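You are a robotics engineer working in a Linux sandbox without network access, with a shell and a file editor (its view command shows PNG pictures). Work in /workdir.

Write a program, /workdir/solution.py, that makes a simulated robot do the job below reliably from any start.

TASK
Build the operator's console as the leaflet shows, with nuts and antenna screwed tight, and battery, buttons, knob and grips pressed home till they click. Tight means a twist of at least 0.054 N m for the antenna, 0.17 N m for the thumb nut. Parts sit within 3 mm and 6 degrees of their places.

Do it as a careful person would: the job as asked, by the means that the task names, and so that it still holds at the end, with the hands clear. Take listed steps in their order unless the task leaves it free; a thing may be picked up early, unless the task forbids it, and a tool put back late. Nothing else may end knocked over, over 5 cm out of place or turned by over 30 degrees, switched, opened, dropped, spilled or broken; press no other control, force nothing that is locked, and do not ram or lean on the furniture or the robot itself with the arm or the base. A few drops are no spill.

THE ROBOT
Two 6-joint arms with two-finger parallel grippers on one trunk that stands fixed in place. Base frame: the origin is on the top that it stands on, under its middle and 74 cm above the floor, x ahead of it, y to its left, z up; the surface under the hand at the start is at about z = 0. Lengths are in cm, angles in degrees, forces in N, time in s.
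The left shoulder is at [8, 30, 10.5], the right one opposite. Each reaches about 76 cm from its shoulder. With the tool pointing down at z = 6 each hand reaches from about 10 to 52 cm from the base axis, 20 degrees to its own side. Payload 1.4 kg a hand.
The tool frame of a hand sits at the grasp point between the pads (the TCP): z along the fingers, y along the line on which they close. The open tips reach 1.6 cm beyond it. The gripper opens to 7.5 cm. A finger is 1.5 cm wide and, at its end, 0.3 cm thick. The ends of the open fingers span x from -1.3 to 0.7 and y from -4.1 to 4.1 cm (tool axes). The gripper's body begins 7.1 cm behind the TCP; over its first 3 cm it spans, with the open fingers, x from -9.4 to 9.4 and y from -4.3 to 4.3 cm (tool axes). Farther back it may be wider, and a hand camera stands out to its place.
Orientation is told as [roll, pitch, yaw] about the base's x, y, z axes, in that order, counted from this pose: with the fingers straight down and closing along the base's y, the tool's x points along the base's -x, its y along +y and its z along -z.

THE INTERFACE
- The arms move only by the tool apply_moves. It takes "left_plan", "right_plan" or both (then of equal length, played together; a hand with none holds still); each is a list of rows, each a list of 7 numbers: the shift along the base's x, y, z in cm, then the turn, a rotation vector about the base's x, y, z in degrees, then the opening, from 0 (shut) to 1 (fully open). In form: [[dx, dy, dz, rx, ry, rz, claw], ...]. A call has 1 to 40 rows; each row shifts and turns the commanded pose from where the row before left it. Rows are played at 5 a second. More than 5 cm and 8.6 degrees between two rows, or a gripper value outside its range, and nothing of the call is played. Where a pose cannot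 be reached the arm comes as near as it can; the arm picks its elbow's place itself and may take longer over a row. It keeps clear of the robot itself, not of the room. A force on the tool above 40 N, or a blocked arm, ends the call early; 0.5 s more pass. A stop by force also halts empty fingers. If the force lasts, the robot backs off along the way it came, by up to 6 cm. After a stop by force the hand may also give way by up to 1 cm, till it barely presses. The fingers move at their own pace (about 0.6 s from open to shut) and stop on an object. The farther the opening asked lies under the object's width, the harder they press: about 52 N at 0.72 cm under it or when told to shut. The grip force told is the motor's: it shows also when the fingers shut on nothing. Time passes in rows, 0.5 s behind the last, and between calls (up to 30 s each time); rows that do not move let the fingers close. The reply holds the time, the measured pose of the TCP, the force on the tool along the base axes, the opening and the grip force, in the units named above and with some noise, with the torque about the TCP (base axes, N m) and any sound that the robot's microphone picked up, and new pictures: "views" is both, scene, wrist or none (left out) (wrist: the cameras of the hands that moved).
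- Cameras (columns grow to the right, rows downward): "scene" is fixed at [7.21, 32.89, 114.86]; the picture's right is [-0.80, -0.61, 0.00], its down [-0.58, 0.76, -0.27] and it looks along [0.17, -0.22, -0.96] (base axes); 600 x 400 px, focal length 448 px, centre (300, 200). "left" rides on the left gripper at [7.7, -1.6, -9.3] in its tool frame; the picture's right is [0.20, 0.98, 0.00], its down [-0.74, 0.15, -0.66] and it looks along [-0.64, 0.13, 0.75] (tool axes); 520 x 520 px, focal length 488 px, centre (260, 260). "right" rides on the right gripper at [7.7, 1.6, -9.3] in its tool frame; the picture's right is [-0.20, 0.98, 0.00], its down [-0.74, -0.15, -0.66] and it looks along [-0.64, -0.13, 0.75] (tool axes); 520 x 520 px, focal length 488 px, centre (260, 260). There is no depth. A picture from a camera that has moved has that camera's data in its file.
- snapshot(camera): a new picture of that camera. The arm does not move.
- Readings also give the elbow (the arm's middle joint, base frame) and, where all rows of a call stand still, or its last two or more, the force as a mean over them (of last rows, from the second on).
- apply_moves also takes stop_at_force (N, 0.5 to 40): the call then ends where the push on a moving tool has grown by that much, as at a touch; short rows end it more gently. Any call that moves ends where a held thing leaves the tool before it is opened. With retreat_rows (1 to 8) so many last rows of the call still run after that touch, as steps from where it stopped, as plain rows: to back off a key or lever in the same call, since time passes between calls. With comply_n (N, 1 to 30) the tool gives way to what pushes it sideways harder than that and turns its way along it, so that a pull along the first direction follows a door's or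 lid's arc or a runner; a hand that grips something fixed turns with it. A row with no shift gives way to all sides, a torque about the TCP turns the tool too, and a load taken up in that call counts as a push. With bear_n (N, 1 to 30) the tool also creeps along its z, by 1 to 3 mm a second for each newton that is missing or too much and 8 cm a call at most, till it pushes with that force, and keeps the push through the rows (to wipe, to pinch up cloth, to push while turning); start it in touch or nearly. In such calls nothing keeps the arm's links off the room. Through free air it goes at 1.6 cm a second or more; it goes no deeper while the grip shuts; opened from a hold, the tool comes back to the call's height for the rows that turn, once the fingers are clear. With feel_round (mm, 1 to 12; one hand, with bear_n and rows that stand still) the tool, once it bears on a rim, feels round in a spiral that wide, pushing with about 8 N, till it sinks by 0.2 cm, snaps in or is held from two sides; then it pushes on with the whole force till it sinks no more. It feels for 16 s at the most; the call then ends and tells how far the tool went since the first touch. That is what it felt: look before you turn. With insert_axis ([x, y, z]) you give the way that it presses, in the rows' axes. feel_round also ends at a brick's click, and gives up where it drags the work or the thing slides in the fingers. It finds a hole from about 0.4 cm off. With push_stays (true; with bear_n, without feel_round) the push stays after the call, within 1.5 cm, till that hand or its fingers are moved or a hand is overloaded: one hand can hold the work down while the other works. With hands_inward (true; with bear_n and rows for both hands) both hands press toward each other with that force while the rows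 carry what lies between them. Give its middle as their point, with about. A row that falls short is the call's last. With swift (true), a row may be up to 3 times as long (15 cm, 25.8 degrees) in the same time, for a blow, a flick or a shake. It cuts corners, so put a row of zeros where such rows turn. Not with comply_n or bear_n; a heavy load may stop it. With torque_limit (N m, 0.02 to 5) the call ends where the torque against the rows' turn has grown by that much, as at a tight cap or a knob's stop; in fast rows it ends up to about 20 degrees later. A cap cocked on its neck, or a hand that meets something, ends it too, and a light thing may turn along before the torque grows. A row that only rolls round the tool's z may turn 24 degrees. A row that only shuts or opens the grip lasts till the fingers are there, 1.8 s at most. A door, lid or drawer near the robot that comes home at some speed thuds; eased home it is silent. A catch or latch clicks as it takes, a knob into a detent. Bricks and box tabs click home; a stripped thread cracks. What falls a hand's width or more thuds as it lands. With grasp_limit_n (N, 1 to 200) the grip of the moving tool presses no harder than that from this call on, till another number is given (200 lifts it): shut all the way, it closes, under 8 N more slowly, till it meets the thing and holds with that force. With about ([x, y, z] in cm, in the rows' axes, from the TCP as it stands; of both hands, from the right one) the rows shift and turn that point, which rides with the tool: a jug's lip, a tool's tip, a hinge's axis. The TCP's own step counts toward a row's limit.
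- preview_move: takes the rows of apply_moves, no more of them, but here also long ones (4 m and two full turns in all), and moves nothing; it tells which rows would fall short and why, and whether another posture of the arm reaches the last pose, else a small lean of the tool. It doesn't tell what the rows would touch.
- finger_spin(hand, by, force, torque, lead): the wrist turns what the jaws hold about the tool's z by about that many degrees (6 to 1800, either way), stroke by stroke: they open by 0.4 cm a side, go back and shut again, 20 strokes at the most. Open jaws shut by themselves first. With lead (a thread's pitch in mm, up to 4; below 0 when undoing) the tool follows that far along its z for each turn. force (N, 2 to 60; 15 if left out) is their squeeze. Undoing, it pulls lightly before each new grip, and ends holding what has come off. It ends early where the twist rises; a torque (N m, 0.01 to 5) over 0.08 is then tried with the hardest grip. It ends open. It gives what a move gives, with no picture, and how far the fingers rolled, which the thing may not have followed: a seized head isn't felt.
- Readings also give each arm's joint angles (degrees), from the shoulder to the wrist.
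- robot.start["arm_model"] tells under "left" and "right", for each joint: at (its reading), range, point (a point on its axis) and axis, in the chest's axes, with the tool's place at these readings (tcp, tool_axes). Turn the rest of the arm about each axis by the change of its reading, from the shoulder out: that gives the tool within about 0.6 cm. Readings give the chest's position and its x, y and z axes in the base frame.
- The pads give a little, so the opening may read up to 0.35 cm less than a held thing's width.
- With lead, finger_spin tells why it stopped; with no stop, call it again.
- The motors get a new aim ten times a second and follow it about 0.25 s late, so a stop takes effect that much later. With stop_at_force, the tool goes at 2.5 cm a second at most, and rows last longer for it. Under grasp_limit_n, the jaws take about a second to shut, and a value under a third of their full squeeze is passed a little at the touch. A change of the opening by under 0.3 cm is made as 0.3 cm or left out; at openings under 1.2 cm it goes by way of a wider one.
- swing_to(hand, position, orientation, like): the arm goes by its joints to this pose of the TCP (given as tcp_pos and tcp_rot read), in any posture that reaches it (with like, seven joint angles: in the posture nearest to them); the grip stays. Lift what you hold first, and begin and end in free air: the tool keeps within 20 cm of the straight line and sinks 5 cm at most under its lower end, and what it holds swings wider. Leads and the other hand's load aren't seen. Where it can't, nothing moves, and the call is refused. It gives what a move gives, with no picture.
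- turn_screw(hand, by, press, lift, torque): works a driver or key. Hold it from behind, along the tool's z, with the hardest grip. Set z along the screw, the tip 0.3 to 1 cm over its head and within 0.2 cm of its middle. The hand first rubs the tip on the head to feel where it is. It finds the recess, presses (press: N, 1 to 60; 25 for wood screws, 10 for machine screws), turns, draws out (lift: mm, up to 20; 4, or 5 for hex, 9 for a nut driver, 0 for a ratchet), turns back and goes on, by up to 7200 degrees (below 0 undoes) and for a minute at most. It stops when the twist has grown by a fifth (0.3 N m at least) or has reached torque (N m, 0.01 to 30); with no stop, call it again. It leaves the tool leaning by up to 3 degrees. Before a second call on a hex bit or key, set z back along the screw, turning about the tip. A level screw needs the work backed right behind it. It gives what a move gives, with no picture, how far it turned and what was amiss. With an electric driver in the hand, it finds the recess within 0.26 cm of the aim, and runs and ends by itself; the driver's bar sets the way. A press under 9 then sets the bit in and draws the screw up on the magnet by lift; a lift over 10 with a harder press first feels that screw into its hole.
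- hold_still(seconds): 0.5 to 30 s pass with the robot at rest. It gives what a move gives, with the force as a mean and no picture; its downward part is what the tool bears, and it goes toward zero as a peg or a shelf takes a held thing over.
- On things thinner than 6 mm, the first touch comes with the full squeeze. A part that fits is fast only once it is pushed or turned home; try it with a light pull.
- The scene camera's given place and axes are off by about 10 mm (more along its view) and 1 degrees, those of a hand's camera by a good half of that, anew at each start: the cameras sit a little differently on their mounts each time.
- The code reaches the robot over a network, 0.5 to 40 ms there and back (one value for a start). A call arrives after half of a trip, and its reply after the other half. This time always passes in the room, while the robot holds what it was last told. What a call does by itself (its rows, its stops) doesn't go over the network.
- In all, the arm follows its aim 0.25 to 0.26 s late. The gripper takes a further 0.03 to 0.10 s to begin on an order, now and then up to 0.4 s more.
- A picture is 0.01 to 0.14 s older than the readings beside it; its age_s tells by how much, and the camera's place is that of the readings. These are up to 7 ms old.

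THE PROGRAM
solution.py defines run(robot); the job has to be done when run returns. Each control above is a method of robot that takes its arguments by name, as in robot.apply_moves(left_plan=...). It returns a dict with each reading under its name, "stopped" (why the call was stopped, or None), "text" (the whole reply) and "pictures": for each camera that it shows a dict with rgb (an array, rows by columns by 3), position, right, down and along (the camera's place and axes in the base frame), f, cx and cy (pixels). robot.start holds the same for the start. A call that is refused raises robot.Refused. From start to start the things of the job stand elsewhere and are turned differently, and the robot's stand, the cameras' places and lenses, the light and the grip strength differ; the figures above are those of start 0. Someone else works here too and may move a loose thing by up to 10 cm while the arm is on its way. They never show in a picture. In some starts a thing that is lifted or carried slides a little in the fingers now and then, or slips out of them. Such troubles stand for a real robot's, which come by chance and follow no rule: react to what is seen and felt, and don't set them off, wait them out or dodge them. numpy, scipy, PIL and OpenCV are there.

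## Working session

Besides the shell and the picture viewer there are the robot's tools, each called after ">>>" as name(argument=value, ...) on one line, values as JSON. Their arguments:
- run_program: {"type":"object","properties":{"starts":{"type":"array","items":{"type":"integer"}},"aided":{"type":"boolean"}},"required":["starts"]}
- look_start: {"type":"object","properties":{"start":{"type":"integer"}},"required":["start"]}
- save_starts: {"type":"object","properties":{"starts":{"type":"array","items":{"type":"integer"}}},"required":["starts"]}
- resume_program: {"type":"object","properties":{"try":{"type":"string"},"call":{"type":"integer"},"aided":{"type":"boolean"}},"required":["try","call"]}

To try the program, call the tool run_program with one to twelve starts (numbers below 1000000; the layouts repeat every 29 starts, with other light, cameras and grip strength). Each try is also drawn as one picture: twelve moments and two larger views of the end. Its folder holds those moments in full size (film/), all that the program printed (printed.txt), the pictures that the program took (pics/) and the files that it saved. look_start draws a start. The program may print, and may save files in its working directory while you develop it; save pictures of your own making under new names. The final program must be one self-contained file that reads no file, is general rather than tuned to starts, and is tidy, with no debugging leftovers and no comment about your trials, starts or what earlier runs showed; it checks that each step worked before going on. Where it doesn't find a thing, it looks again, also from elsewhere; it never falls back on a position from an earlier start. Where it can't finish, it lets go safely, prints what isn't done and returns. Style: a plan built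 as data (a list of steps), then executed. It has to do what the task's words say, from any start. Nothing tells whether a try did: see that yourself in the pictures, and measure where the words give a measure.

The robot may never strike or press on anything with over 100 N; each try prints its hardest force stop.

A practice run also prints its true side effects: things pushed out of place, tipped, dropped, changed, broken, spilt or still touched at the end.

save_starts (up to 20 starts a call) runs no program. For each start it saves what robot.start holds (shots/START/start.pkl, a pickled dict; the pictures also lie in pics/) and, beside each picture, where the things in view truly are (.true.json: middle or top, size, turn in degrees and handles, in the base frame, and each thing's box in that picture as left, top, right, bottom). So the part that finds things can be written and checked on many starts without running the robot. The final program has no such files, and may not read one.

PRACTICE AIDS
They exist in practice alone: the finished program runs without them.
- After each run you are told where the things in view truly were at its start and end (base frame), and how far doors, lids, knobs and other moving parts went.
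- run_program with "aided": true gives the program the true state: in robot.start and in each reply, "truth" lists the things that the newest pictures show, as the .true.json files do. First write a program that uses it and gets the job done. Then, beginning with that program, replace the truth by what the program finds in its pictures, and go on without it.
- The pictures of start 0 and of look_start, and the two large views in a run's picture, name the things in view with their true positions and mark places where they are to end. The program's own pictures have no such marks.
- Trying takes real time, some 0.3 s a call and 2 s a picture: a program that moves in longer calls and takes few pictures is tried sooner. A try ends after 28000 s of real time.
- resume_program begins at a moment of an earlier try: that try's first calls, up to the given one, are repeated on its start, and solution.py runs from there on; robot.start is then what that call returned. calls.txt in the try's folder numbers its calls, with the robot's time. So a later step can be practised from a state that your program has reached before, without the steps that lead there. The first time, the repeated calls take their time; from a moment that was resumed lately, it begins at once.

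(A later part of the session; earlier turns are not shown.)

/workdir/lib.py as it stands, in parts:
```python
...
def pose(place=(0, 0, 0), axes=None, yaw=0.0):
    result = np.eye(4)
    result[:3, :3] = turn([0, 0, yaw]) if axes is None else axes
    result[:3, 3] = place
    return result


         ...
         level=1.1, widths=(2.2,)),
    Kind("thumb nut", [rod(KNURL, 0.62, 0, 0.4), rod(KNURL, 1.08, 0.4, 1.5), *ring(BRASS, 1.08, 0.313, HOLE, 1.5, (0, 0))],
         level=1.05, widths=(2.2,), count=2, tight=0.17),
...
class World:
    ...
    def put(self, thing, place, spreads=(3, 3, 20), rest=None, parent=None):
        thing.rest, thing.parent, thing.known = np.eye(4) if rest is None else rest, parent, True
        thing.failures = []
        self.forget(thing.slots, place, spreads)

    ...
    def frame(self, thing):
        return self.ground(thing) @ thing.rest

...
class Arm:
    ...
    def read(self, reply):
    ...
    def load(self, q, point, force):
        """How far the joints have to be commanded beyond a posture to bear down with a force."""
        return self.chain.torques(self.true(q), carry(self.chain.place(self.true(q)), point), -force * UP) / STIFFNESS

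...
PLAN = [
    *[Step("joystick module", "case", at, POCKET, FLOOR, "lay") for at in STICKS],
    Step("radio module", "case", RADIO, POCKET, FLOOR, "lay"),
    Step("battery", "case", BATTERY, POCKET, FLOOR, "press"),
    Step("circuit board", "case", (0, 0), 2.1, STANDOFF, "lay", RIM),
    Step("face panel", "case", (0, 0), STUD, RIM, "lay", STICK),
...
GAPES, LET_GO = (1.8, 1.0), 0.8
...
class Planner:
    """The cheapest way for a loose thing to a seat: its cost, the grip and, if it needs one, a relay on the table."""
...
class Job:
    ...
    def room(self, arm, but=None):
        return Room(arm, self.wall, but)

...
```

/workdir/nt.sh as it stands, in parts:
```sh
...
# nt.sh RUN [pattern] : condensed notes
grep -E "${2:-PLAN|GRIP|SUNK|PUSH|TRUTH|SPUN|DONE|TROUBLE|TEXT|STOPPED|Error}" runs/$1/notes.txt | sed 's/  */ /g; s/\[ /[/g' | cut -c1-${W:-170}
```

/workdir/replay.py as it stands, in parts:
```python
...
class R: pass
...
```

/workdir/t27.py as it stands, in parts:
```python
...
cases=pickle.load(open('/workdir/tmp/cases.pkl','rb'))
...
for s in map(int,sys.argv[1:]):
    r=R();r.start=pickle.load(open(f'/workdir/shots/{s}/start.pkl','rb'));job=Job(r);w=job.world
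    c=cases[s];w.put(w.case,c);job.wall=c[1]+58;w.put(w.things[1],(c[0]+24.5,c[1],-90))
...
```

```bash
cd /workdir; cat > tmp/t.py <<'E'
import sys;sys.argv=sys.argv[:1]
exec(open('/workdir/t27.py').read())
s=23
r=R();r.start=pickle.load(open(f'/workdir/shots/{s}/start.pkl','rb'));job=Job(r);w=job.world
c=cases[s];w.put(w.case,c);job.wall=c[1]+58;w.put(w.things[1],(c[0]+24.5,c[1],-90))
t=next(t for t in w.things if t.kind.name=='thumb nut')
for p in ((47.2,9.3),(19.8,26.1)):
  w.put(t,(*p,0))
  for st in PLAN[6:8]:
    seat=w.frame(w.case)@pose([*st.place,st.seat])
    for gape in GAPES:
        P=Planner([job.room(a,t) for a in job.arms],t,seat,st,gape);print(p,st.place,P.cost,P.picks.min((1,2,3)),P.drops.min((1,2)),P.relay is not None)
E
cd scratch; NOTES=/dev/null python ../tmp/t.py; grep -h "FOUND leaflet" ../runs/029_start*/notes.txt | cut -c1-80 | head -12;  grep -h -m1 "FOUND case" ../runs/029_start*/notes.txt | cut -c1-80
```

```text
(47.2, 9.3) (-10.8, 0.6) 3.8435489227386053 [1.06 5.09] [2.32  inf] False
(47.2, 9.3) (-10.8, 0.6) 3.8435489227386053 [1.06 5.09] [2.32  inf] False
(47.2, 9.3) (10.8, 0.6) 4.167460535015069 [1.06 5.09] [2.64 4.5 ] False
(47.2, 9.3) (10.8, 0.6) 4.167460535015069 [1.06 5.09] [2.64 4.5 ] False
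(19.8, 26.1) (-10.8, 0.6) 20.38109554537242 [inf inf] [2.32  inf] True
(19.8, 26.1) (-10.8, 0.6) inf [inf inf] [2.32  inf] False
(19.8, 26.1) (10.8, 0.6) 20.705007157648886 [inf inf] [2.64 4.5 ] True
(19.8, 26.1) (10.8, 0.6) inf [inf inf] [2.64 4.5 ] False
[15 50s]  FOUND leaflet [ 55.23 -24.05 -87.  ] False
[443 968s]  FOUND leaflet [ 58.08 -18.7  -86.24] False
[672 934s]  FOUND leaflet [ 51.38  20.96 -90.97] False
[681 958s]  FOUND leaflet [ 51.02   2.32 -90.93] False
[18 53s]  FOUND leaflet [ 55.45   4.09 -90.82] False
[6 17s]  FOUND leaflet [ 54.84  -4.13 -89.23] False
[1264 1933s]  FOUND leaflet [ 53.96  -9.33 -90.14] False
[14 39s]  FOUND leaflet [ 56.1  -21.82 -91.24] False
[16 50s]  FOUND leaflet [ 56.93   1.55 -88.74] False
[7 20s]  FOUND leaflet [ 55.44  24.08 -85.15] False
[6 16s]  FOUND leaflet [ 55.59   7.13 -92.13] False
[14 45s]  FOUND leaflet [ 57.15  -9.21 -90.19] False
[4 12s]  FOUND case [ 31.6  -11.7  -91.49] False
[4 11s]  FOUND case [ 32.86   7.35 -92.34] False
[4 12s]  FOUND case [ 26.29   2.75 -91.14] False
[4 12s]  FOUND case [ 31.19   7.17 -89.86] False
[4 10s]  FOUND case [ 33.22 -12.03 -87.17] False
[4 10s]  FOUND case [ 30.91 -12.51 -90.6 ] False
[4 10s]  FOUND case [ 28.83  -2.63 -91.18] False
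[4 11s]  FOUND case [ 30.25  17.31 -86.87] False
[4 10s]  FOUND case [ 29.47   7.49 -87.2 ] False
[4 11s]  FOUND case [ 30.92 -12.34 -87.94] False
[4 10s]  FOUND case [ 29.78  -1.76 -90.62] False
[4 11s]  FOUND case [ 32.39   2.87 -89.52] False
```

>>> run_program(starts=[1,2,3,6,7,9,11,16,17,22,23,25], aided=true)

```text
start 1: the program ran to its end; ended at 1439 s after 870 calls; force stops 1, the hardest at 40 N; side effects: none; picture: runs/030_start1/film.png
truly, at the start (base frame, cm): circuit board middle [33.3, -39.6, 2.1], turned -67.0 degrees; face panel middle [44.3, 20.6, 1.0], turned -85.0 degrees; radio module middle [43.6, -11.7, 2.3], turned -140.0 degrees; joystick module middle [31.0, 15.0, 3.6], turned 50.0 degrees; dust boot middle [14.8, -17.2, 1.0], turned -149.0 degrees; joystick module middle [12.3, -10.6, 3.6], turned -162.0 degrees; dust boot middle [50.7, -18.8, 1.0], turned 156.0 degrees; battery middle [19.3, 14.8, 1.2], turned 48.0 degrees; antenna middle [50.6, -42.2, 3.1], turned -110.0 degrees; ball grip middle [14.3, 26.8, 1.4], turned -102.0 degrees; thumb nut middle [32.1, 30.8, 0.8], turned -39.0 degrees; ball grip middle [35.3, -56.2, 1.4], turned 130.0 degrees; thumb nut middle [12.5, -48.7, 0.8], turned -42.0 degrees; green button middle [51.7, -61.2, 0.7], turned -153.0 degrees; yellow button middle [31.0, 20.3, 0.7], turned 178.0 degrees; blue button middle [19.6, -43.3, 0.7], turned -123.0 degrees
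truly, at the end (base frame, cm): circuit board middle [31.5, -12.0, 3.3], turned -90.0 degrees; face panel middle [31.5, -12.0, 5.0], turned -90.0 degrees; joystick module middle [27.5, -4.0, 4.3], turned 0.0 degrees; dust boot middle [14.8, -17.2, 1.0], turned -149.0 degrees; joystick module middle [27.5, -20.0, 4.3], turned -179.0 degrees; dust boot middle [50.7, -18.8, 1.0], turned 156.0 degrees; antenna middle [35.9, -19.8, 7.6], turned -41.0 degrees; ball grip middle [14.3, 26.8, 1.4], turned -102.0 degrees; thumb nut middle [32.1, -22.8, 5.1], turned 179.0 degrees; thumb nut middle [32.1, -1.2, 5.1], turned -179.0 degrees; green button middle [53.9, -61.1, 0.7], turned -152.0 degrees; yellow button middle [31.0, 20.3, 0.7], turned 178.0 degrees; white button middle [29.3, 3.8, 0.7], turned -96.0 degrees; dial knob middle [25.8, 21.8, 0.9], turned -163.0 degrees; stop button middle [21.4, -31.7, 1.2], turned -173.0 degrees; tennis ball middle [59.9, -42.4, 3.7], turned 87.0 degrees
FAILED step 9
cpu 100

start 2: the program ran to its end; ended at 2049 s after 1359 calls; force stops 1, the hardest at 40 N; side effects: none; picture: runs/030_start2/film.png
truly, at the start (base frame, cm): circuit board middle [44.8, -34.6, 2.1], turned -178.0 degrees; face panel middle [39.9, 17.9, 1.0], turned -91.0 degrees; radio module middle [46.9, -11.4, 2.3], turned 149.0 degrees; joystick module middle [17.7, 3.5, 3.6], turned 87.0 degrees; dust boot middle [27.0, 16.9, 1.0], turned 179.0 degrees; joystick module middle [11.7, -14.4, 3.6], turned 76.0 degrees; dust boot middle [15.4, -44.0, 1.0], turned -16.0 degrees; battery middle [49.0, -5.1, 1.2], turned -34.0 degrees; antenna middle [30.3, -54.1, 3.1], turned -51.0 degrees; ball grip middle [10.0, 15.2, 1.4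], turned 27.0 degrees; thumb nut middle [20.5, -17.5, 0.8], turned 102.0 degrees; thumb nut middle [41.5, -45.7, 0.8], turned 85.0 degrees; green button middle [32.5, -30.1, 0.7], turned 108.0 degrees; yellow button middle [27.8, 4.4, 0.7], turned -60.0 degrees; blue button middle [49.6, -19.3, 0.7], turned -1.0 degrees; white button middle [20.3, -4.4, 0.7], turned -31.0 degrees
truly, at the end (base frame, cm): circuit board middle [31.9, -11.6, 3.3], turned -88.0 degrees; face panel middle [31.9, -11.6, 5.0], turned -87.0 degrees; radio module middle [36.6, -19.2, 3.0], turned 92.0 degrees; joystick module middle [27.5, -3.8, 4.3], turned 92.0 degrees; dust boot middle [28.2, -19.6, 5.4], turned 135.0 degrees; joystick module middle [28.2, -19.7, 4.3], turned 92.0 degrees; dust boot middle [27.6, -3.7, 5.4], turned -115.0 degrees; antenna middle [36.6, -19.2, 7.6], turned -148.0 degrees; ball grip middle [28.2, -19.7, 8.4], turned -48.0 degrees; thumb nut middle [32.9, -22.3, 5.1], turned 49.0 degrees; ball grip middle [27.5, -3.8, 8.4], turned -101.0 degrees; thumb nut middle [32.0, -0.7, 5.1], turned 153.0 degrees; green button middle [27.4, -7.7, 5.3], turned 138.0 degrees; yellow button middle [27.5, -10.4, 5.3], turned 177.0 degrees; blue button middle [27.6, -13.1, 5.3], turned 17.0 degrees; white button middle [27.7, -15.8, 5.3], turned 110.0 degrees
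cpu 132

start 3: the program ran to its end; ended at 606 s after 350 calls; force stops 0; side effects: none; picture: runs/030_start3/film.png
truly, at the start (base frame, cm): circuit board middle [47.7, -34.7, 2.1], turned -102.0 degrees; face panel middle [57.4, 24.9, 1.0], turned 19.0 degrees; radio module middle [45.8, -9.6, 2.3], turned 56.0 degrees; joystick module middle [30.3, 18.0, 3.6], turned 24.0 degrees; dust boot middle [49.9, -2.4, 1.0], turned 6.0 degrees; joystick module middle [12.4, -49.5, 3.6], turned 110.0 degrees; dust boot middle [16.7, -17.3, 1.0], turned -115.0 degrees; battery middle [10.5, 2.3, 1.2], turned -177.0 degrees; antenna middle [42.1, -49.1, 3.1], turned -115.0 degrees; ball grip middle [22.7, 21.8, 1.4], turned -12.0 degrees; thumb nut middle [17.5, -6.1, 0.8], turned -4.0 degrees; ball grip middle [44.9, -58.5, 1.4], turned 9.0 degrees; thumb nut middle [53.0, -22.7, 0.8], turned 166.0 degrees; yellow button middle [44.9, 1.9, 0.7], turned 97.0 degrees; blue button middle [29.7, -38.8, 0.7], turned 28.0 degrees; white button middle [36.6, 10.8, 0.7], turned 41.0 degrees
truly, at the end (base frame, cm): circuit board middle [31.5, -12.0, 3.3], turned -90.0 degrees; face panel middle [31.6, -12.0, 5.7], turned -89.0 degrees; radio module middle [35.9, -19.8, 3.0], turned 90.0 degrees; joystick module middle [27.5, -20.0, 4.3], turned 90.0 degrees; dust boot middle [49.9, -2.4, 1.0], turned 6.0 degrees; joystick module middle [27.5, -4.0, 4.3], turned 180.0 degrees; dust boot middle [16.7, -17.3, 1.0], turned -115.0 degrees; antenna middle [42.1, -49.1, 3.1], turned -115.0 degrees; ball grip middle [22.7, 21.8, 1.4], turned -12.0 degrees; thumb nut middle [17.5, -6.1, 0.8], turned -4.0 degrees; ball grip middle [44.9, -58.5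, 1.4], turned 9.0 degrees; thumb nut middle [53.0, -22.7, 0.8], turned 166.0 degrees; green button middle [14.7, -30.9, 0.7], turned -49.0 degrees; yellow button middle [44.9, 1.9, 0.7], turned 97.0 degrees; blue button middle [29.7, -38.8, 0.7], turned 28.0 degrees; white button middle [36.6, 10.8, 0.7], turned 41.0 degrees
FAILED step 5
cpu 78

start 6: the program ran to its end; ended at 1851 s after 1241 calls; force stops 0; side effects: none; picture: runs/030_start6/film.png
truly, at the start (base frame, cm): circuit board middle [47.1, -13.8, 2.1], turned -104.0 degrees; face panel middle [56.7, 44.3, 1.0], turned -163.0 degrees; radio module middle [51.9, 3.7, 2.3], turned -137.0 degrees; joystick module middle [47.9, 17.3, 3.6], turned -58.0 degrees; dust boot middle [31.5, 36.9, 1.0], turned -4.0 degrees; dust boot middle [19.1, -30.6, 1.0], turned 77.0 degrees; battery middle [16.4, 14.2, 1.2], turned 45.0 degrees; antenna middle [48.8, -31.5, 3.1], turned -105.0 degrees; thumb nut middle [16.2, 32.2, 0.8], turned -100.0 degrees; ball grip middle [31.7, -28.3, 1.4], turned -15.0 degrees; thumb nut middle [22.3, -13.8, 0.8], turned -132.0 degrees; green button middle [51.8, -4.0, 0.7], turned -64.0 degrees; yellow button middle [50.7, 30.7, 0.7], turned -119.0 degrees; blue button middle [14.8, -7.7, 0.7], turned -152.0 degrees; white button middle [35.0, 30.4, 0.7], turned -11.0 degrees; dial knob middle [22.9, 39.8, 0.9], turned 110.0 degrees
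truly, at the end (base frame, cm): face panel middle [31.7, 7.9, 5.0], turned -91.0 degrees; joystick module middle [27.9, 16.0, 4.3], turned -91.0 degrees; dust boot middle [27.8, 16.0, 5.4], turned 139.0 degrees; joystick module middle [27.6, 0.1, 4.3], turned -91.0 degrees; dust boot middle [27.5, 0.1, 5.4], turned 91.0 degrees; antenna middle [36.0, 0.2, 7.6], turned -41.0 degrees; ball grip middle [27.9, 16.0, 8.4], turned -72.0 degrees; thumb nut middle [32.1, -2.8, 5.1], turned 38.0 degrees; ball grip middle [27.6, 0.1, 8.4], turned 105.0 degrees; thumb nut middle [32.5, 18.8, 5.1], turned -131.0 degrees; green button middle [27.5, 12.2, 5.3], turned -26.0 degrees; yellow button middle [27.5, 9.5, 5.3], turned -151.0 degrees; blue button middle [27.4, 6.8, 5.3], turned 70.0 degrees; white button middle [27.4, 4.1, 5.3], turned -50.0 degrees; dial knob middle [36.3, 10.8, 5.4], turned 159.0 degrees; stop button middle [36.1, 5.4, 5.8], turned -163.0 degrees
cpu 126

start 7: the program ran to its end; ended at 1860 s after 971 calls; force stops 0; side effects: none; picture: runs/030_start7/film.png
truly, at the start (base frame, cm): circuit board middle [31.1, -39.8, 2.1], turned 4.0 degrees; face panel middle [45.2, 17.2, 1.0], turned -86.0 degrees; radio module middle [42.3, -29.5, 2.3], turned -42.0 degrees; joystick module middle [19.5, 14.4, 3.6], turned 158.0 degrees; dust boot middle [18.6, -4.0, 1.0], turned -45.0 degrees; joystick module middle [44.5, -38.0, 3.6], turned 18.0 degrees; dust boot middle [46.6, -12.6, 1.0], turned 141.0 degrees; battery middle [48.8, -0.8, 1.2], turned 128.0 degrees; antenna middle [40.2, -53.0, 3.1], turned -80.0 degrees; ball grip middle [9.4, 15.1, 1.4], turned 142.0 degrees; thumb nut middle [23.8, 5.0, 0.8], turned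 -33.0 degrees; ball grip middle [20.8, -53.3, 1.4], turned 179.0 degrees; thumb nut middle [51.5, -20.1, 0.8], turned 5.0 degrees; green button middle [12.6, -39.1, 0.7], turned -142.0 degrees; yellow button middle [31.7, 27.3, 0.7], turned 150.0 degrees; blue button middle [39.4, -60.5, 0.7], turned 145.0 degrees
truly, at the end (base frame, cm): circuit board middle [31.5, -12.0, 3.3], turned -90.0 degrees; face panel middle [31.5, -12.0, 5.0], turned -90.0 degrees; radio module middle [35.9, -19.7, 3.0], turned -91.0 degrees; joystick module middle [27.5, -19.9, 4.3], turned 180.0 degrees; dust boot middle [18.6, -4.0, 1.0], turned -45.0 degrees; joystick module middle [27.5, -3.9, 4.3], turned 90.0 degrees; dust boot middle [46.6, -12.6, 1.0], turned 141.0 degrees; antenna middle [35.9, -19.7, 7.6], turned 166.0 degrees; ball grip middle [9.4, 15.1, 1.4], turned 142.0 degrees; thumb nut middle [32.1, -1.1, 5.1], turned -59.0 degrees; ball grip middle [20.8, -53.3, 1.4], turned 179.0 degrees; thumb nut middle [32.1, -22.7, 5.1], turned 164.0 degrees; green button middle [27.2, -7.9, 5.3], turned 140.0 degrees; yellow button middle [31.7, 27.3, 0.7], turned 150.0 degrees; blue button middle [39.4, -60.5, 0.7], turned 145.0 degrees; white button middle [27.4, 25.2, 0.7], turned -65.0 degrees
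step 10 RuntimeError('dev time limit')
cpu 112

start 9: the program ran to its end; ended at 1712 s after 1117 calls; force stops 0; side effects: none; picture: runs/030_start9/film.png
truly, at the start (base frame, cm): circuit board middle [46.9, -21.5, 2.1], turned 55.0 degrees; face panel middle [45.0, 33.7, 1.0], turned -80.0 degrees; joystick module middle [49.9, 0.0, 3.6], turned -96.0 degrees; dust boot middle [20.3, 6.4, 1.0], turned -110.0 degrees; joystick module middle [14.1, 0.8, 3.6], turned 95.0 degrees; dust boot middle [18.5, -28.1, 1.0], turned 44.0 degrees; battery middle [50.8, -6.1, 1.2], turned 57.0 degrees; antenna middle [32.2, -39.3, 3.1], turned -96.0 degrees; ball grip middle [15.0, 15.9, 1.4], turned -51.0 degrees; thumb nut middle [25.5, 34.9, 0.8], turned -170.0 degrees; ball grip middle [8.5, -12.9, 1.4], turned 51.0 degrees; thumb nut middle [7.7, -5.4, 0.8], turned 57.0 degrees; green button middle [35.0, -19.6, 0.7], turned 115.0 degrees; yellow button middle [7.9, 17.6, 0.7], turned -93.0 degrees; blue button middle [45.1, -1.8, 0.7], turned -166.0 degrees; dial knob middle [25.3, 30.8, 0.9], turned 95.0 degrees
truly, at the end (base frame, cm): face panel middle [31.7, 3.1, 5.0], turned -90.0 degrees; joystick module middle [27.6, -4.9, 4.3], turned 90.0 degrees; dust boot middle [27.7, 11.1, 5.4], turned -106.0 degrees; joystick module middle [27.7, 11.1, 4.3], turned 180.0 degrees; dust boot middle [27.6, -4.9, 5.4], turned -94.0 degrees; antenna middle [36.0, -4.8, 7.6], turned -15.0 degrees; ball grip middle [27.7, 11.1, 8.4], turned -45.0 degrees; thumb nut middle [32.4, 13.9, 5.1], turned -168.0 degrees; ball grip middle [27.6, -4.9, 8.4], turned 35.0 degrees; thumb nut middle [32.2, -7.7, 5.1], turned -173.0 degrees; green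 button middle [27.4, 7.1, 5.3], turned -179.0 degrees; yellow button middle [27.4, 4.4, 5.3], turned -152.0 degrees; blue button middle [27.3, 1.7, 5.3], turned 153.0 degrees; white button middle [27.3, -1.0, 5.3], turned 35.0 degrees; dial knob middle [36.2, 5.8, 5.4], turned -163.0 degrees; stop button middle [36.0, 0.4, 5.8], turned -89.0 degrees
cpu 115

start 11: the program ran to its end; ended at 1015 s after 744 calls; force stops 0; side effects: none; picture: runs/030_start11/film.png
truly, at the start (base frame, cm): circuit board middle [40.0, -19.2, 2.1], turned 83.0 degrees; face panel middle [47.9, 41.2, 1.0], turned -132.0 degrees; radio module middle [47.3, -5.9, 2.3], turned 153.0 degrees; joystick module middle [15.7, 35.4, 3.6], turned -174.0 degrees; dust boot middle [46.9, 21.2, 1.0], turned 143.0 degrees; dust boot middle [12.3, -23.5, 1.0], turned -81.0 degrees; battery middle [40.9, 8.6, 1.2], turned 178.0 degrees; antenna middle [28.1, -36.2, 3.1], turned -107.0 degrees; thumb nut middle [2.9, 17.3, 0.8], turned 128.0 degrees; ball grip middle [33.1, -41.8, 1.4], turned 8.0 degrees; thumb nut middle [28.1, -23.2, 0.8], turned 10.0 degrees; green button middle [29.5, -17.1, 0.7], turned -161.0 degrees; yellow button middle [30.5, 19.5, 0.7], turned 86.0 degrees; blue button middle [14.9, -32.7, 0.7], turned 23.0 degrees; white button middle [15.6, 42.7, 0.7], turned -172.0 degrees; dial knob middle [28.3, 23.8, 0.9], turned 96.0 degrees
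truly, at the end (base frame, cm): circuit board middle [26.5, 3.1, 3.3], turned -90.0 degrees; face panel middle [26.5, 3.0, 5.0], turned -90.0 degrees; radio module middle [30.9, -4.7, 3.0], turned 90.0 degrees; joystick module middle [22.5, -5.0, 4.3], turned -1.0 degrees; dust boot middle [46.9, 21.2, 1.0], turned 143.0 degrees; joystick module middle [22.5, 11.1, 4.3], turned 90.0 degrees; dust boot middle [12.3, -23.5, 1.0], turned -81.0 degrees; ball grip middle [24.8, 28.3, 1.4], turned -102.0 degrees; thumb nut middle [14.0, 1.9, 0.8], turned -146.0 degrees; ball grip middle [33.1, -41.8, 1.4], turned 8.0 degrees; thumb nut middle [27.1, 13.9, 5.1], turned 178.0 degrees; green button middle [29.5, -17.1, 0.7], turned -161.0 degrees; yellow button middle [30.5, 19.5, 0.7], turned 86.0 degrees; white button middle [15.6, 42.7, 0.7], turned -172.0 degrees; dial knob middle [28.3, 23.8, 0.9], turned 96.0 degrees; stop button middle [29.8, -28.3, 1.2], turned 87.0 degrees
step 7 AttributeError("'NoneType' object has no attribute 'kind'")
cpu 76

start 16: the program ran to its end; ended at 2005 s after 1817 calls; force stops 1, the hardest at 40 N; side effects: none; picture: runs/030_start16/film.png
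truly, at the start (base frame, cm): circuit board middle [48.4, -4.2, 2.1], turned 33.0 degrees; face panel middle [43.9, 49.5, 1.0], turned -97.0 degrees; radio module middle [23.5, -5.8, 2.3], turned 92.0 degrees; joystick module middle [19.0, 57.5, 3.6], turned -176.0 degrees; dust boot middle [31.3, 45.1, 1.0], turned -82.0 degrees; joystick module middle [15.5, 16.7, 3.6], turned 50.0 degrees; dust boot middle [35.5, -0.2, 1.0], turned 73.0 degrees; battery middle [48.7, 25.4, 1.2], turned 107.0 degrees; antenna middle [33.0, -23.3, 3.1], turned -72.0 degrees; ball grip middle [25.6, 46.7, 1.4], turned -6.0 degrees; thumb nut middle [45.2, 12.7, 0.8], turned 62.0 degrees; ball grip middle [6.4, -10.7, 1.4], turned 129.0 degrees; thumb nut middle [30.2, -3.6, 0.8], turned 105.0 degrees; green button middle [20.7, 0.9, 0.7], turned 30.0 degrees; yellow button middle [53.3, 15.3, 0.7], turned -148.0 degrees; blue button middle [52.2, 8.3, 0.7], turned 48.0 degrees
truly, at the end (base frame, cm): face panel middle [31.6, 18.0, 5.0], turned -90.0 degrees; dust boot middle [27.5, 26.0, 5.4], turned 78.0 degrees; dust boot middle [27.7, 10.0, 5.4], turned 66.0 degrees; antenna middle [36.0, 10.2, 7.6], turned -149.0 degrees; ball grip middle [27.5, 26.0, 8.4], turned -139.0 degrees; thumb nut middle [32.2, 7.2, 5.1], turned 25.0 degrees; ball grip middle [13.9, -28.5, 1.3], turned -93.0 degrees; thumb nut middle [32.1, 28.8, 5.1], turned -21.0 degrees; green button middle [27.2, 22.0, 5.3], turned 112.0 degrees; yellow button middle [27.2, 19.3, 5.3], turned -11.0 degrees; blue button middle [27.2, 16.6, 5.3], turned 65.0 degrees; white button middle [27.2, 13.9, 5.3], turned 65.0 degrees; dial knob middle [36.0, 20.8, 5.4], turned 37.0 degrees; stop button middle [35.9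, 15.4, 5.8], turned 155.0 degrees; console case middle [31.6, 18.0, 2.7], turned -90.0 degrees; tennis ball middle [52.5, -21.2, 3.7], turned 74.0 degrees
FAILED step 18
cpu 136

start 17: the program ran to its end; ended at 1615 s after 1046 calls; force stops 0; side effects: none; picture: runs/030_start17/film.png
truly, at the start (base frame, cm): circuit board middle [44.1, -35.5, 2.1], turned -53.0 degrees; face panel middle [46.8, 17.9, 1.0], turned -93.0 degrees; radio module middle [29.5, -28.8, 2.3], turned -17.0 degrees; joystick module middle [32.6, 16.7, 3.6], turned -111.0 degrees; dust boot middle [13.1, 23.8, 1.0], turned -137.0 degrees; joystick module middle [8.5, -44.3, 3.6], turned 61.0 degrees; dust boot middle [16.4, -43.0, 1.0], turned -129.0 degrees; battery middle [31.1, 27.8, 1.2], turned -140.0 degrees; antenna middle [44.0, -52.7, 3.1], turned -92.0 degrees; ball grip middle [10.5, 4.4, 1.4], turned 88.0 degrees; thumb nut middle [36.5, 34.1, 0.8], turned 37.0 degrees; ball grip middle [30.1, -54.7, 1.4], turned 151.0 degrees; thumb nut middle [47.3, -21.8, 0.8], turned -3.0 degrees; green button middle [14.3, -13.8, 0.7], turned -120.0 degrees; yellow button middle [44.8, -14.0, 0.7], turned -107.0 degrees; blue button middle [16.4, -22.4, 0.7], turned 33.0 degrees
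truly, at the end (base frame, cm): face panel middle [31.6, -11.9, 5.0], turned -90.0 degrees; joystick module middle [27.5, -4.0, 4.3], turned 0.0 degrees; dust boot middle [27.6, -19.9, 5.4], turned -133.0 degrees; joystick module middle [27.6, -19.9, 4.3], turned -180.0 degrees; dust boot middle [27.5, -4.0, 5.4], turned 153.0 degrees; antenna middle [36.1, -19.7, 7.6], turned 157.0 degrees; ball grip middle [27.6, -19.9, 8.4], turned 5.0 degrees; thumb nut middle [32.3, -22.7, 5.1], turned -18.0 degrees; ball grip middle [27.5, -4.0, 8.4], turned -15.0 degrees; thumb nut middle [32.2, -1.1, 5.1], turned -152.0 degrees; green button middle [27.3, -7.9, 5.3], turned -40.0 degrees; yellow button middle [27.3, -10.6, 5.3], turned -94.0 degrees; blue button middle [27.3, -13.3, 5.3], turned -127.0 degrees; white button middle [27.3, -16.0, 5.3], turned 161.0 degrees; dial knob middle [36.1, -9.1, 5.4], turned 19.0 degrees; stop button middle [36.0, -14.5, 5.8], turned 133.0 degrees
cpu 104

start 22: the program ran to its end; ended at 758 s after 277 calls; force stops 0; side effects: none; picture: runs/030_start22/film.png
truly, at the start (base frame, cm): circuit board middle [48.1, -24.3, 2.1], turned -91.0 degrees; face panel middle [48.1, 28.4, 1.0], turned 177.0 degrees; radio module middle [18.3, -15.1, 2.3], turned -45.0 degrees; joystick module middle [29.0, 22.5, 3.6], turned -143.0 degrees; dust boot middle [17.0, 11.8, 1.0], turned -35.0 degrees; joystick module middle [25.6, -26.6, 3.6], turned 150.0 degrees; dust boot middle [33.0, -54.1, 1.0], turned -42.0 degrees; battery middle [50.6, -6.9, 1.2], turned -156.0 degrees; antenna middle [31.7, -41.8, 3.1], turned -68.0 degrees; thumb nut middle [43.4, -14.7, 0.8], turned 108.0 degrees; ball grip middle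 [16.4, -26.7, 1.4], turned 143.0 degrees; thumb nut middle [6.7, -5.2, 0.8], turned -4.0 degrees; green button middle [41.6, -49.0, 0.7], turned -159.0 degrees; yellow button middle [13.8, 20.2, 0.7], turned 100.0 degrees; blue button middle [32.5, -21.6, 0.7], turned 27.0 degrees; white button middle [28.8, 39.8, 0.7], turned -171.0 degrees
truly, at the end (base frame, cm): circuit board middle [48.1, -24.3, 2.1], turned -91.0 degrees; face panel middle [48.1, 28.4, 1.0], turned 177.0 degrees; radio module middle [18.3, -15.1, 2.3], turned -45.0 degrees; joystick module middle [29.0, 22.5, 3.6], turned -143.0 degrees; dust boot middle [17.0, 11.8, 1.0], turned -35.0 degrees; joystick module middle [27.5, 6.0, 4.3], turned 180.0 degrees; dust boot middle [33.0, -54.1, 1.0], turned -42.0 degrees; battery middle [50.6, -6.9, 1.2], turned -156.0 degrees; antenna middle [31.7, -41.8, 3.1], turned -68.0 degrees; ball grip middle [14.1, 35.0, 1.4], turned -129.0 degrees; thumb nut middle [43.4, -14.7, 0.8], turned 108.0 degrees; thumb nut middle [6.7, -5.2, 0.8], turned -4.0 degrees; green button middle [41.6, -49.0, 0.7], turned -159.0 degrees; yellow button middle [13.8, 20.2, 0.7], turned 100.0 degrees; blue button middle [32.5, -21.6, 0.7], turned 27.0 degrees; white button middle [28.8, 39.8, 0.7], turned -171.0 degrees
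step 1 RuntimeError('dev time limit')
cpu 112

start 23: the program ran to its end; ended at 1705 s after 1123 calls; force stops 0; side effects: none; picture: runs/030_start23/film.png
truly, at the start (base frame, cm): circuit board middle [45.7, -2.3, 2.1], turned 99.0 degrees; face panel middle [46.5, 47.2, 1.0], turned -87.0 degrees; radio module middle [31.1, -4.2, 2.3], turned 95.0 degrees; joystick module middle [23.5, 35.5, 3.6], turned -1.0 degrees; dust boot middle [30.7, 35.8, 1.0], turned 62.0 degrees; joystick module middle [16.2, 15.2, 3.6], turned 110.0 degrees; dust boot middle [31.1, -10.0, 1.0], turned 144.0 degrees; battery middle [45.6, 26.5, 1.2], turned 115.0 degrees; antenna middle [45.1, -23.6, 3.1], turned -76.0 degrees; ball grip middle [11.9, 48.3, 1.4], turned 15.0 degrees; thumb nut middle [19.8, 26.1, 0.8], turned -104.0 degrees; ball grip middle [20.5, 4.4, 1.4], turned 16.0 degrees; thumb nut middle [47.2, 9.3, 0.8], turned 66.0 degrees; green button middle [14.0, -16.0, 0.7], turned -89.0 degrees; yellow button middle [45.3, 17.8, 0.7], turned -20.0 degrees; blue button middle [16.0, -6.8, 0.7], turned -81.0 degrees
truly, at the end (base frame, cm): face panel middle [31.6, 17.9, 5.0], turned -90.0 degrees; dust boot middle [27.6, 26.0, 5.4], turned -173.0 degrees; joystick module middle [27.6, 10.0, 4.3], turned 180.0 degrees; dust boot middle [27.6, 10.0, 5.4], turned 146.0 degrees; antenna middle [35.9, 10.2, 7.6], turned -154.0 degrees; ball grip middle [27.6, 26.0, 8.4], turned -102.0 degrees; thumb nut middle [32.2, 28.8, 5.1], turned 25.0 degrees; ball grip middle [27.6, 10.0, 8.4], turned 5.0 degrees; thumb nut middle [32.1, 7.2, 5.1], turned 16.0 degrees; green button middle [27.3, 22.0, 5.3], turned -18.0 degrees; yellow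 button middle [27.2, 19.3, 5.3], turned -155.0 degrees; blue button middle [27.2, 16.6, 5.3], turned 142.0 degrees; white button middle [27.2, 13.9, 5.3], turned -178.0 degrees; dial knob middle [36.1, 20.7, 5.4], turned -172.0 degrees; stop button middle [35.9, 15.3, 5.8], turned 83.0 degrees; console case middle [31.6, 18.0, 2.7], turned -90.0 degrees
cpu 125

start 25: the program ran to its end; ended at 518 s after 345 calls; force stops 0; side effects: none; picture: runs/030_start25/film.png
truly, at the start (base frame, cm): circuit board middle [43.1, -17.8, 2.1], turned -86.0 degrees; face panel middle [56.3, 40.1, 1.0], turned -129.0 degrees; radio module middle [49.4, -6.3, 2.3], turned -32.0 degrees; joystick module middle [27.7, 20.9, 3.6], turned -21.0 degrees; dust boot middle [21.4, 21.2, 1.0], turned -93.0 degrees; joystick module middle [23.5, -28.9, 3.6], turned -102.0 degrees; dust boot middle [40.3, -29.6, 1.0], turned -50.0 degrees; battery middle [46.9, 5.0, 1.2], turned -89.0 degrees; antenna middle [51.8, -30.1, 3.1], turned -106.0 degrees; ball grip middle [14.2, 5.2, 1.4], turned 3.0 degrees; thumb nut middle [13.4, -0.6, 0.8], turned 137.0 degrees; ball grip middle [39.6, -35.2, 1.4], turned 12.0 degrees; thumb nut middle [27.7, -36.0, 0.8], turned -132.0 degrees; green button middle [13.1, -25.7, 0.7], turned 78.0 degrees; yellow button middle [35.7, 23.9, 0.7], turned -1.0 degrees; blue button middle [14.8, -17.1, 0.7], turned 6.0 degrees
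truly, at the end (base frame, cm): circuit board middle [31.4, 3.1, 3.3], turned -90.0 degrees; face panel middle [31.2, 3.2, 5.7], turned -90.0 degrees; radio module middle [35.9, -4.7, 3.0], turned -89.0 degrees; joystick module middle [27.3, 11.0, 4.3], turned -90.0 degrees; joystick module middle [27.5, -5.0, 4.3], turned -90.0 degrees; dust boot middle [40.3, -29.6, 1.0], turned -50.0 degrees; antenna middle [51.8, -30.1, 3.1], turned -106.0 degrees; ball grip middle [14.2, 5.2, 1.4], turned 3.0 degrees; thumb nut middle [13.4, -0.6, 0.8], turned 137.0 degrees; ball grip middle [39.6, -35.2, 1.4], turned 12.0 degrees; thumb nut middle [27.7, -36.0, 0.8], turned -132.0 degrees; green button middle [13.1, -25.7, 0.7], turned 78.0 degrees; yellow button middle [35.7, 23.9, 0.7], turned -1.0 degrees; blue button middle [14.8, -17.1, 0.7], turned 6.0 degrees; white button middle [29.5, 33.4, 0.7], turned -18.0 degrees; dial knob middle [30.4, 41.3, 0.9], turned 71.0 degrees
FAILED step 5
cpu 60
```

```bash
cd /workdir; cat > st.sh <<'E'
#!/bin/bash
# st.sh RUN k [pattern] [max] : notes of step k
awk "/CHECKPOINT $2 /,/CHECKPOINT $(($2+1)) /" runs/$1/notes.txt | grep -E "${3:-PLAN|GRIP|SUNK|PUSH|GAUGE|SLID|DONE|TROUBLE|TEXT|STOPPED|REFUSED|Error|NO VIEW}" | sed 's/  */ /g; s/\[ /[/g; s/-0\. /0 /g; s/-0\.\]/0]/g' | cut -c1-${W:-140} | head -${4:-30}
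E
chmod +x st.sh; for s in 1 2 3 6 7 9 11 16 17 22 23 25; do echo "$s: $(awk '/CHECKPOINT/{k=$4} /TROUBLE/{ $1=$2=$3=""; print k":"$0}' runs/030_start$s/notes.txt | sed 's/  */ /g; s/the //g' | uniq -c | sed 's/  */ /g' | tr '\n' ';' | cut -c1-420)"; done; echo; ./st.sh 030_start3 5 "" 22; echo;  ./st.sh 030_start25 5 "" 22
```

```text
1:  1 3: hand cannot get there with this grip; 1 6: fingers have not taken thumb nut properly; 3 8: fingers have not taken antenna properly; 1 8: something is in way of antenna; 2 9: green button is not where it was; 1 9: something is in way of green button; 1 9: fingers have not taken green button properly; 1 9: hand does not get down; 2 9: green button is not where it was; 1 9: something is in way of green button;
2:  1 8: fingers have missed antenna; 1 8: stopped in row 18 (right hand): force on tool passed its limit at 40 N (readings are from after stop); commanded pose is now measured one; 2 10: fingers have not taken yellow button properly; 1 11: part has moved in fingers;
3:  1 5: face panel is not where it was; 1 5: face panel is not down on its seat; 1 5: face panel is not where it was; 5 5: no grip suits face panel;
6:  2 5: face panel is not where it was; 1 7: arm cannot get there; 1 7: thumb nut does not go in; 1 13: arm cannot get there;
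7:  1 10: yellow button is not where it was; 3 10: yellow button is nowhere to be seen;
9:  1 1: joystick module is not where it was; 1 1: arm cannot get there; 1 5: fingers have not taken face panel properly; 2 14: fingers have not taken dial knob properly;
11:  1 2: radio module is not where it was; 1 7: arm cannot get there;
16:  1 4: circuit board is not where it was; 1 12: fingers have not taken white button properly; 1 13: stop button is not where it was; 1 13: stopped in row 17 (left hand): force on tool passed its limit at 40 N (readings are from after stop); commanded pose is now measured one; 1 13: fingers have not taken stop button properly; 2 18: fingers have not taken ball grip properly; 1 18: arm cannot get there; 2 18: fingers ha
17:  1 15: dust boot is not down on its seat;
22:  3 1: joystick module is nowhere to be seen;
23:  1 14: dial knob is not where it was;
25:  1 3: fingers have not taken battery properly; 1 4: stopped in row 6 (right hand): held thing left tool; commanded pose is now measured one; 1 5: face panel is not where it was; 1 5: face panel is not down on its seat; 1 5: face panel is not where it was; 5 5: no grip suits face panel;

[204 301s] PLAN face panel 9.67 left [56.64 24.69] lean [16. 0] None 1.80
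[206 307s] TROUBLE the face panel is not where it was
[208 315s] PLAN face panel 9.68 left [56.6 24.62] lean [16. 0] None 1.80
[217 328s] GRIP face panel left opening 2.38 pad in part [-0.04 0.03 1.21] off [0.03 0.02 -0.07 -0.39 -0.09 -0.27]
[263 391s] SUNK face panel [0, 0, 0] below entry 0.04 [-0.1 -0.06 1.36 0.36 -0.2 0.01]
[274 405s] SLID 29.21 5.52 [0.09 0.01 0.01 0.37 -2.79 0.37]
[274 405s] SUNK face panel [0, 0, 0] below entry 0.59 [0.03 0.05 0.82 0.55 -2.72 0.49]
[276 408s] PUSH lay [-0.01 0.02 0.78 0.85 -3.22 0.48] [1.3, 0.1, 10.1]
[279 412s] GAUGE face panel edges 0.89 like 0.75 surprise 12.47 share 0.32 [-0.02 0.05 0.85 0.01 -2.95 0.71]
[279 412s] TROUBLE the face panel is not down on its seat
[279 412s] PLAN face panel 2.43 right [30.33 -12.17] lean [0 0] None 1.80
[281 419s] TROUBLE the face panel is not where it was
[311 501s] NO VIEW [17. 27. 0.]
[317 518s] NO VIEW [17. -27. 0.]
[340 584s] PLAN face panel inf left [30.35 -11.42] lean [0 0] None 1.80
[341 587s] PLAN face panel inf left [30.35 -11.42] lean [0 0] None 1.00
[342 589s] TROUBLE no grip suits the face panel
[342 589s] PLAN face panel inf left [30.35 -11.42] lean [0 0] None 1.80
[343 591s] PLAN face panel inf left [30.35 -11.42] lean [0 0] None 1.00
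[344 594s] TROUBLE no grip suits the face panel
[344 594s] PLAN face panel inf left [30.35 -11.42] lean [0 0] None 1.80
[345 596s] PLAN face panel inf left [30.35 -11.42] lean [0 0] None 1.00

[212 313s] PLAN face panel 12.96 left [57.38 39.17] lean [25. 0] None 1.80
[214 319s] TROUBLE the face panel is not where it was
[216 325s] PLAN face panel 12.95 left [57.25 39.17] lean [25. 0] None 1.80
[234 350s] GRIP face panel left opening 5.58 pad in part [0.01 -0.01 1.32] off [-0.04 0 -0.16 0.38 -1.22 -0.21]
[285 414s] SUNK face panel [0, 0, 0] below entry -0.26 [-0.21 -0.03 1.66 1.58 -1.14 0.21]
[321 462s] SUNK face panel [0, 0, 0] below entry 0.31 [0.18 0.33 1.09 2.18 -3.54 0.01]
[323 465s] PUSH lay [0.06 0.5 0.98 3.17 -3.92 0.4 ] [-0.1, -4.3, 14.4]
[326 468s] GAUGE face panel edges 0.87 like 0.87 surprise 28.50 share 0.28 [0.21 -0.02 1.44 0.27 -4.22 -0.38]
[326 468s] TROUBLE the face panel is not down on its seat
[326 468s] PLAN face panel 5.42 right [31.8 2.48] lean [8. 0] None 1.80
[328 474s] TROUBLE the face panel is not where it was
[335 495s] PLAN face panel inf left [30.47 0.99] lean [0 0] None 1.80
[336 498s] PLAN face panel inf left [30.47 0.99] lean [0 0] None 1.00
[337 501s] TROUBLE no grip suits the face panel
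[337 501s] PLAN face panel inf left [30.47 0.99] lean [0 0] None 1.80
[338 503s] PLAN face panel inf left [30.47 0.99] lean [0 0] None 1.00
[339 505s] TROUBLE no grip suits the face panel
[339 505s] PLAN face panel inf left [30.47 0.99] lean [0 0] None 1.80
[340 507s] PLAN face panel inf left [30.47 0.99] lean [0 0] None 1.00
[341 510s] TROUBLE no grip suits the face panel
[341 510s] PLAN face panel inf left [30.47 0.99] lean [0 0] None 1.80
[342 512s] PLAN face panel inf left [30.47 0.99] lean [0 0] None 1.00
```

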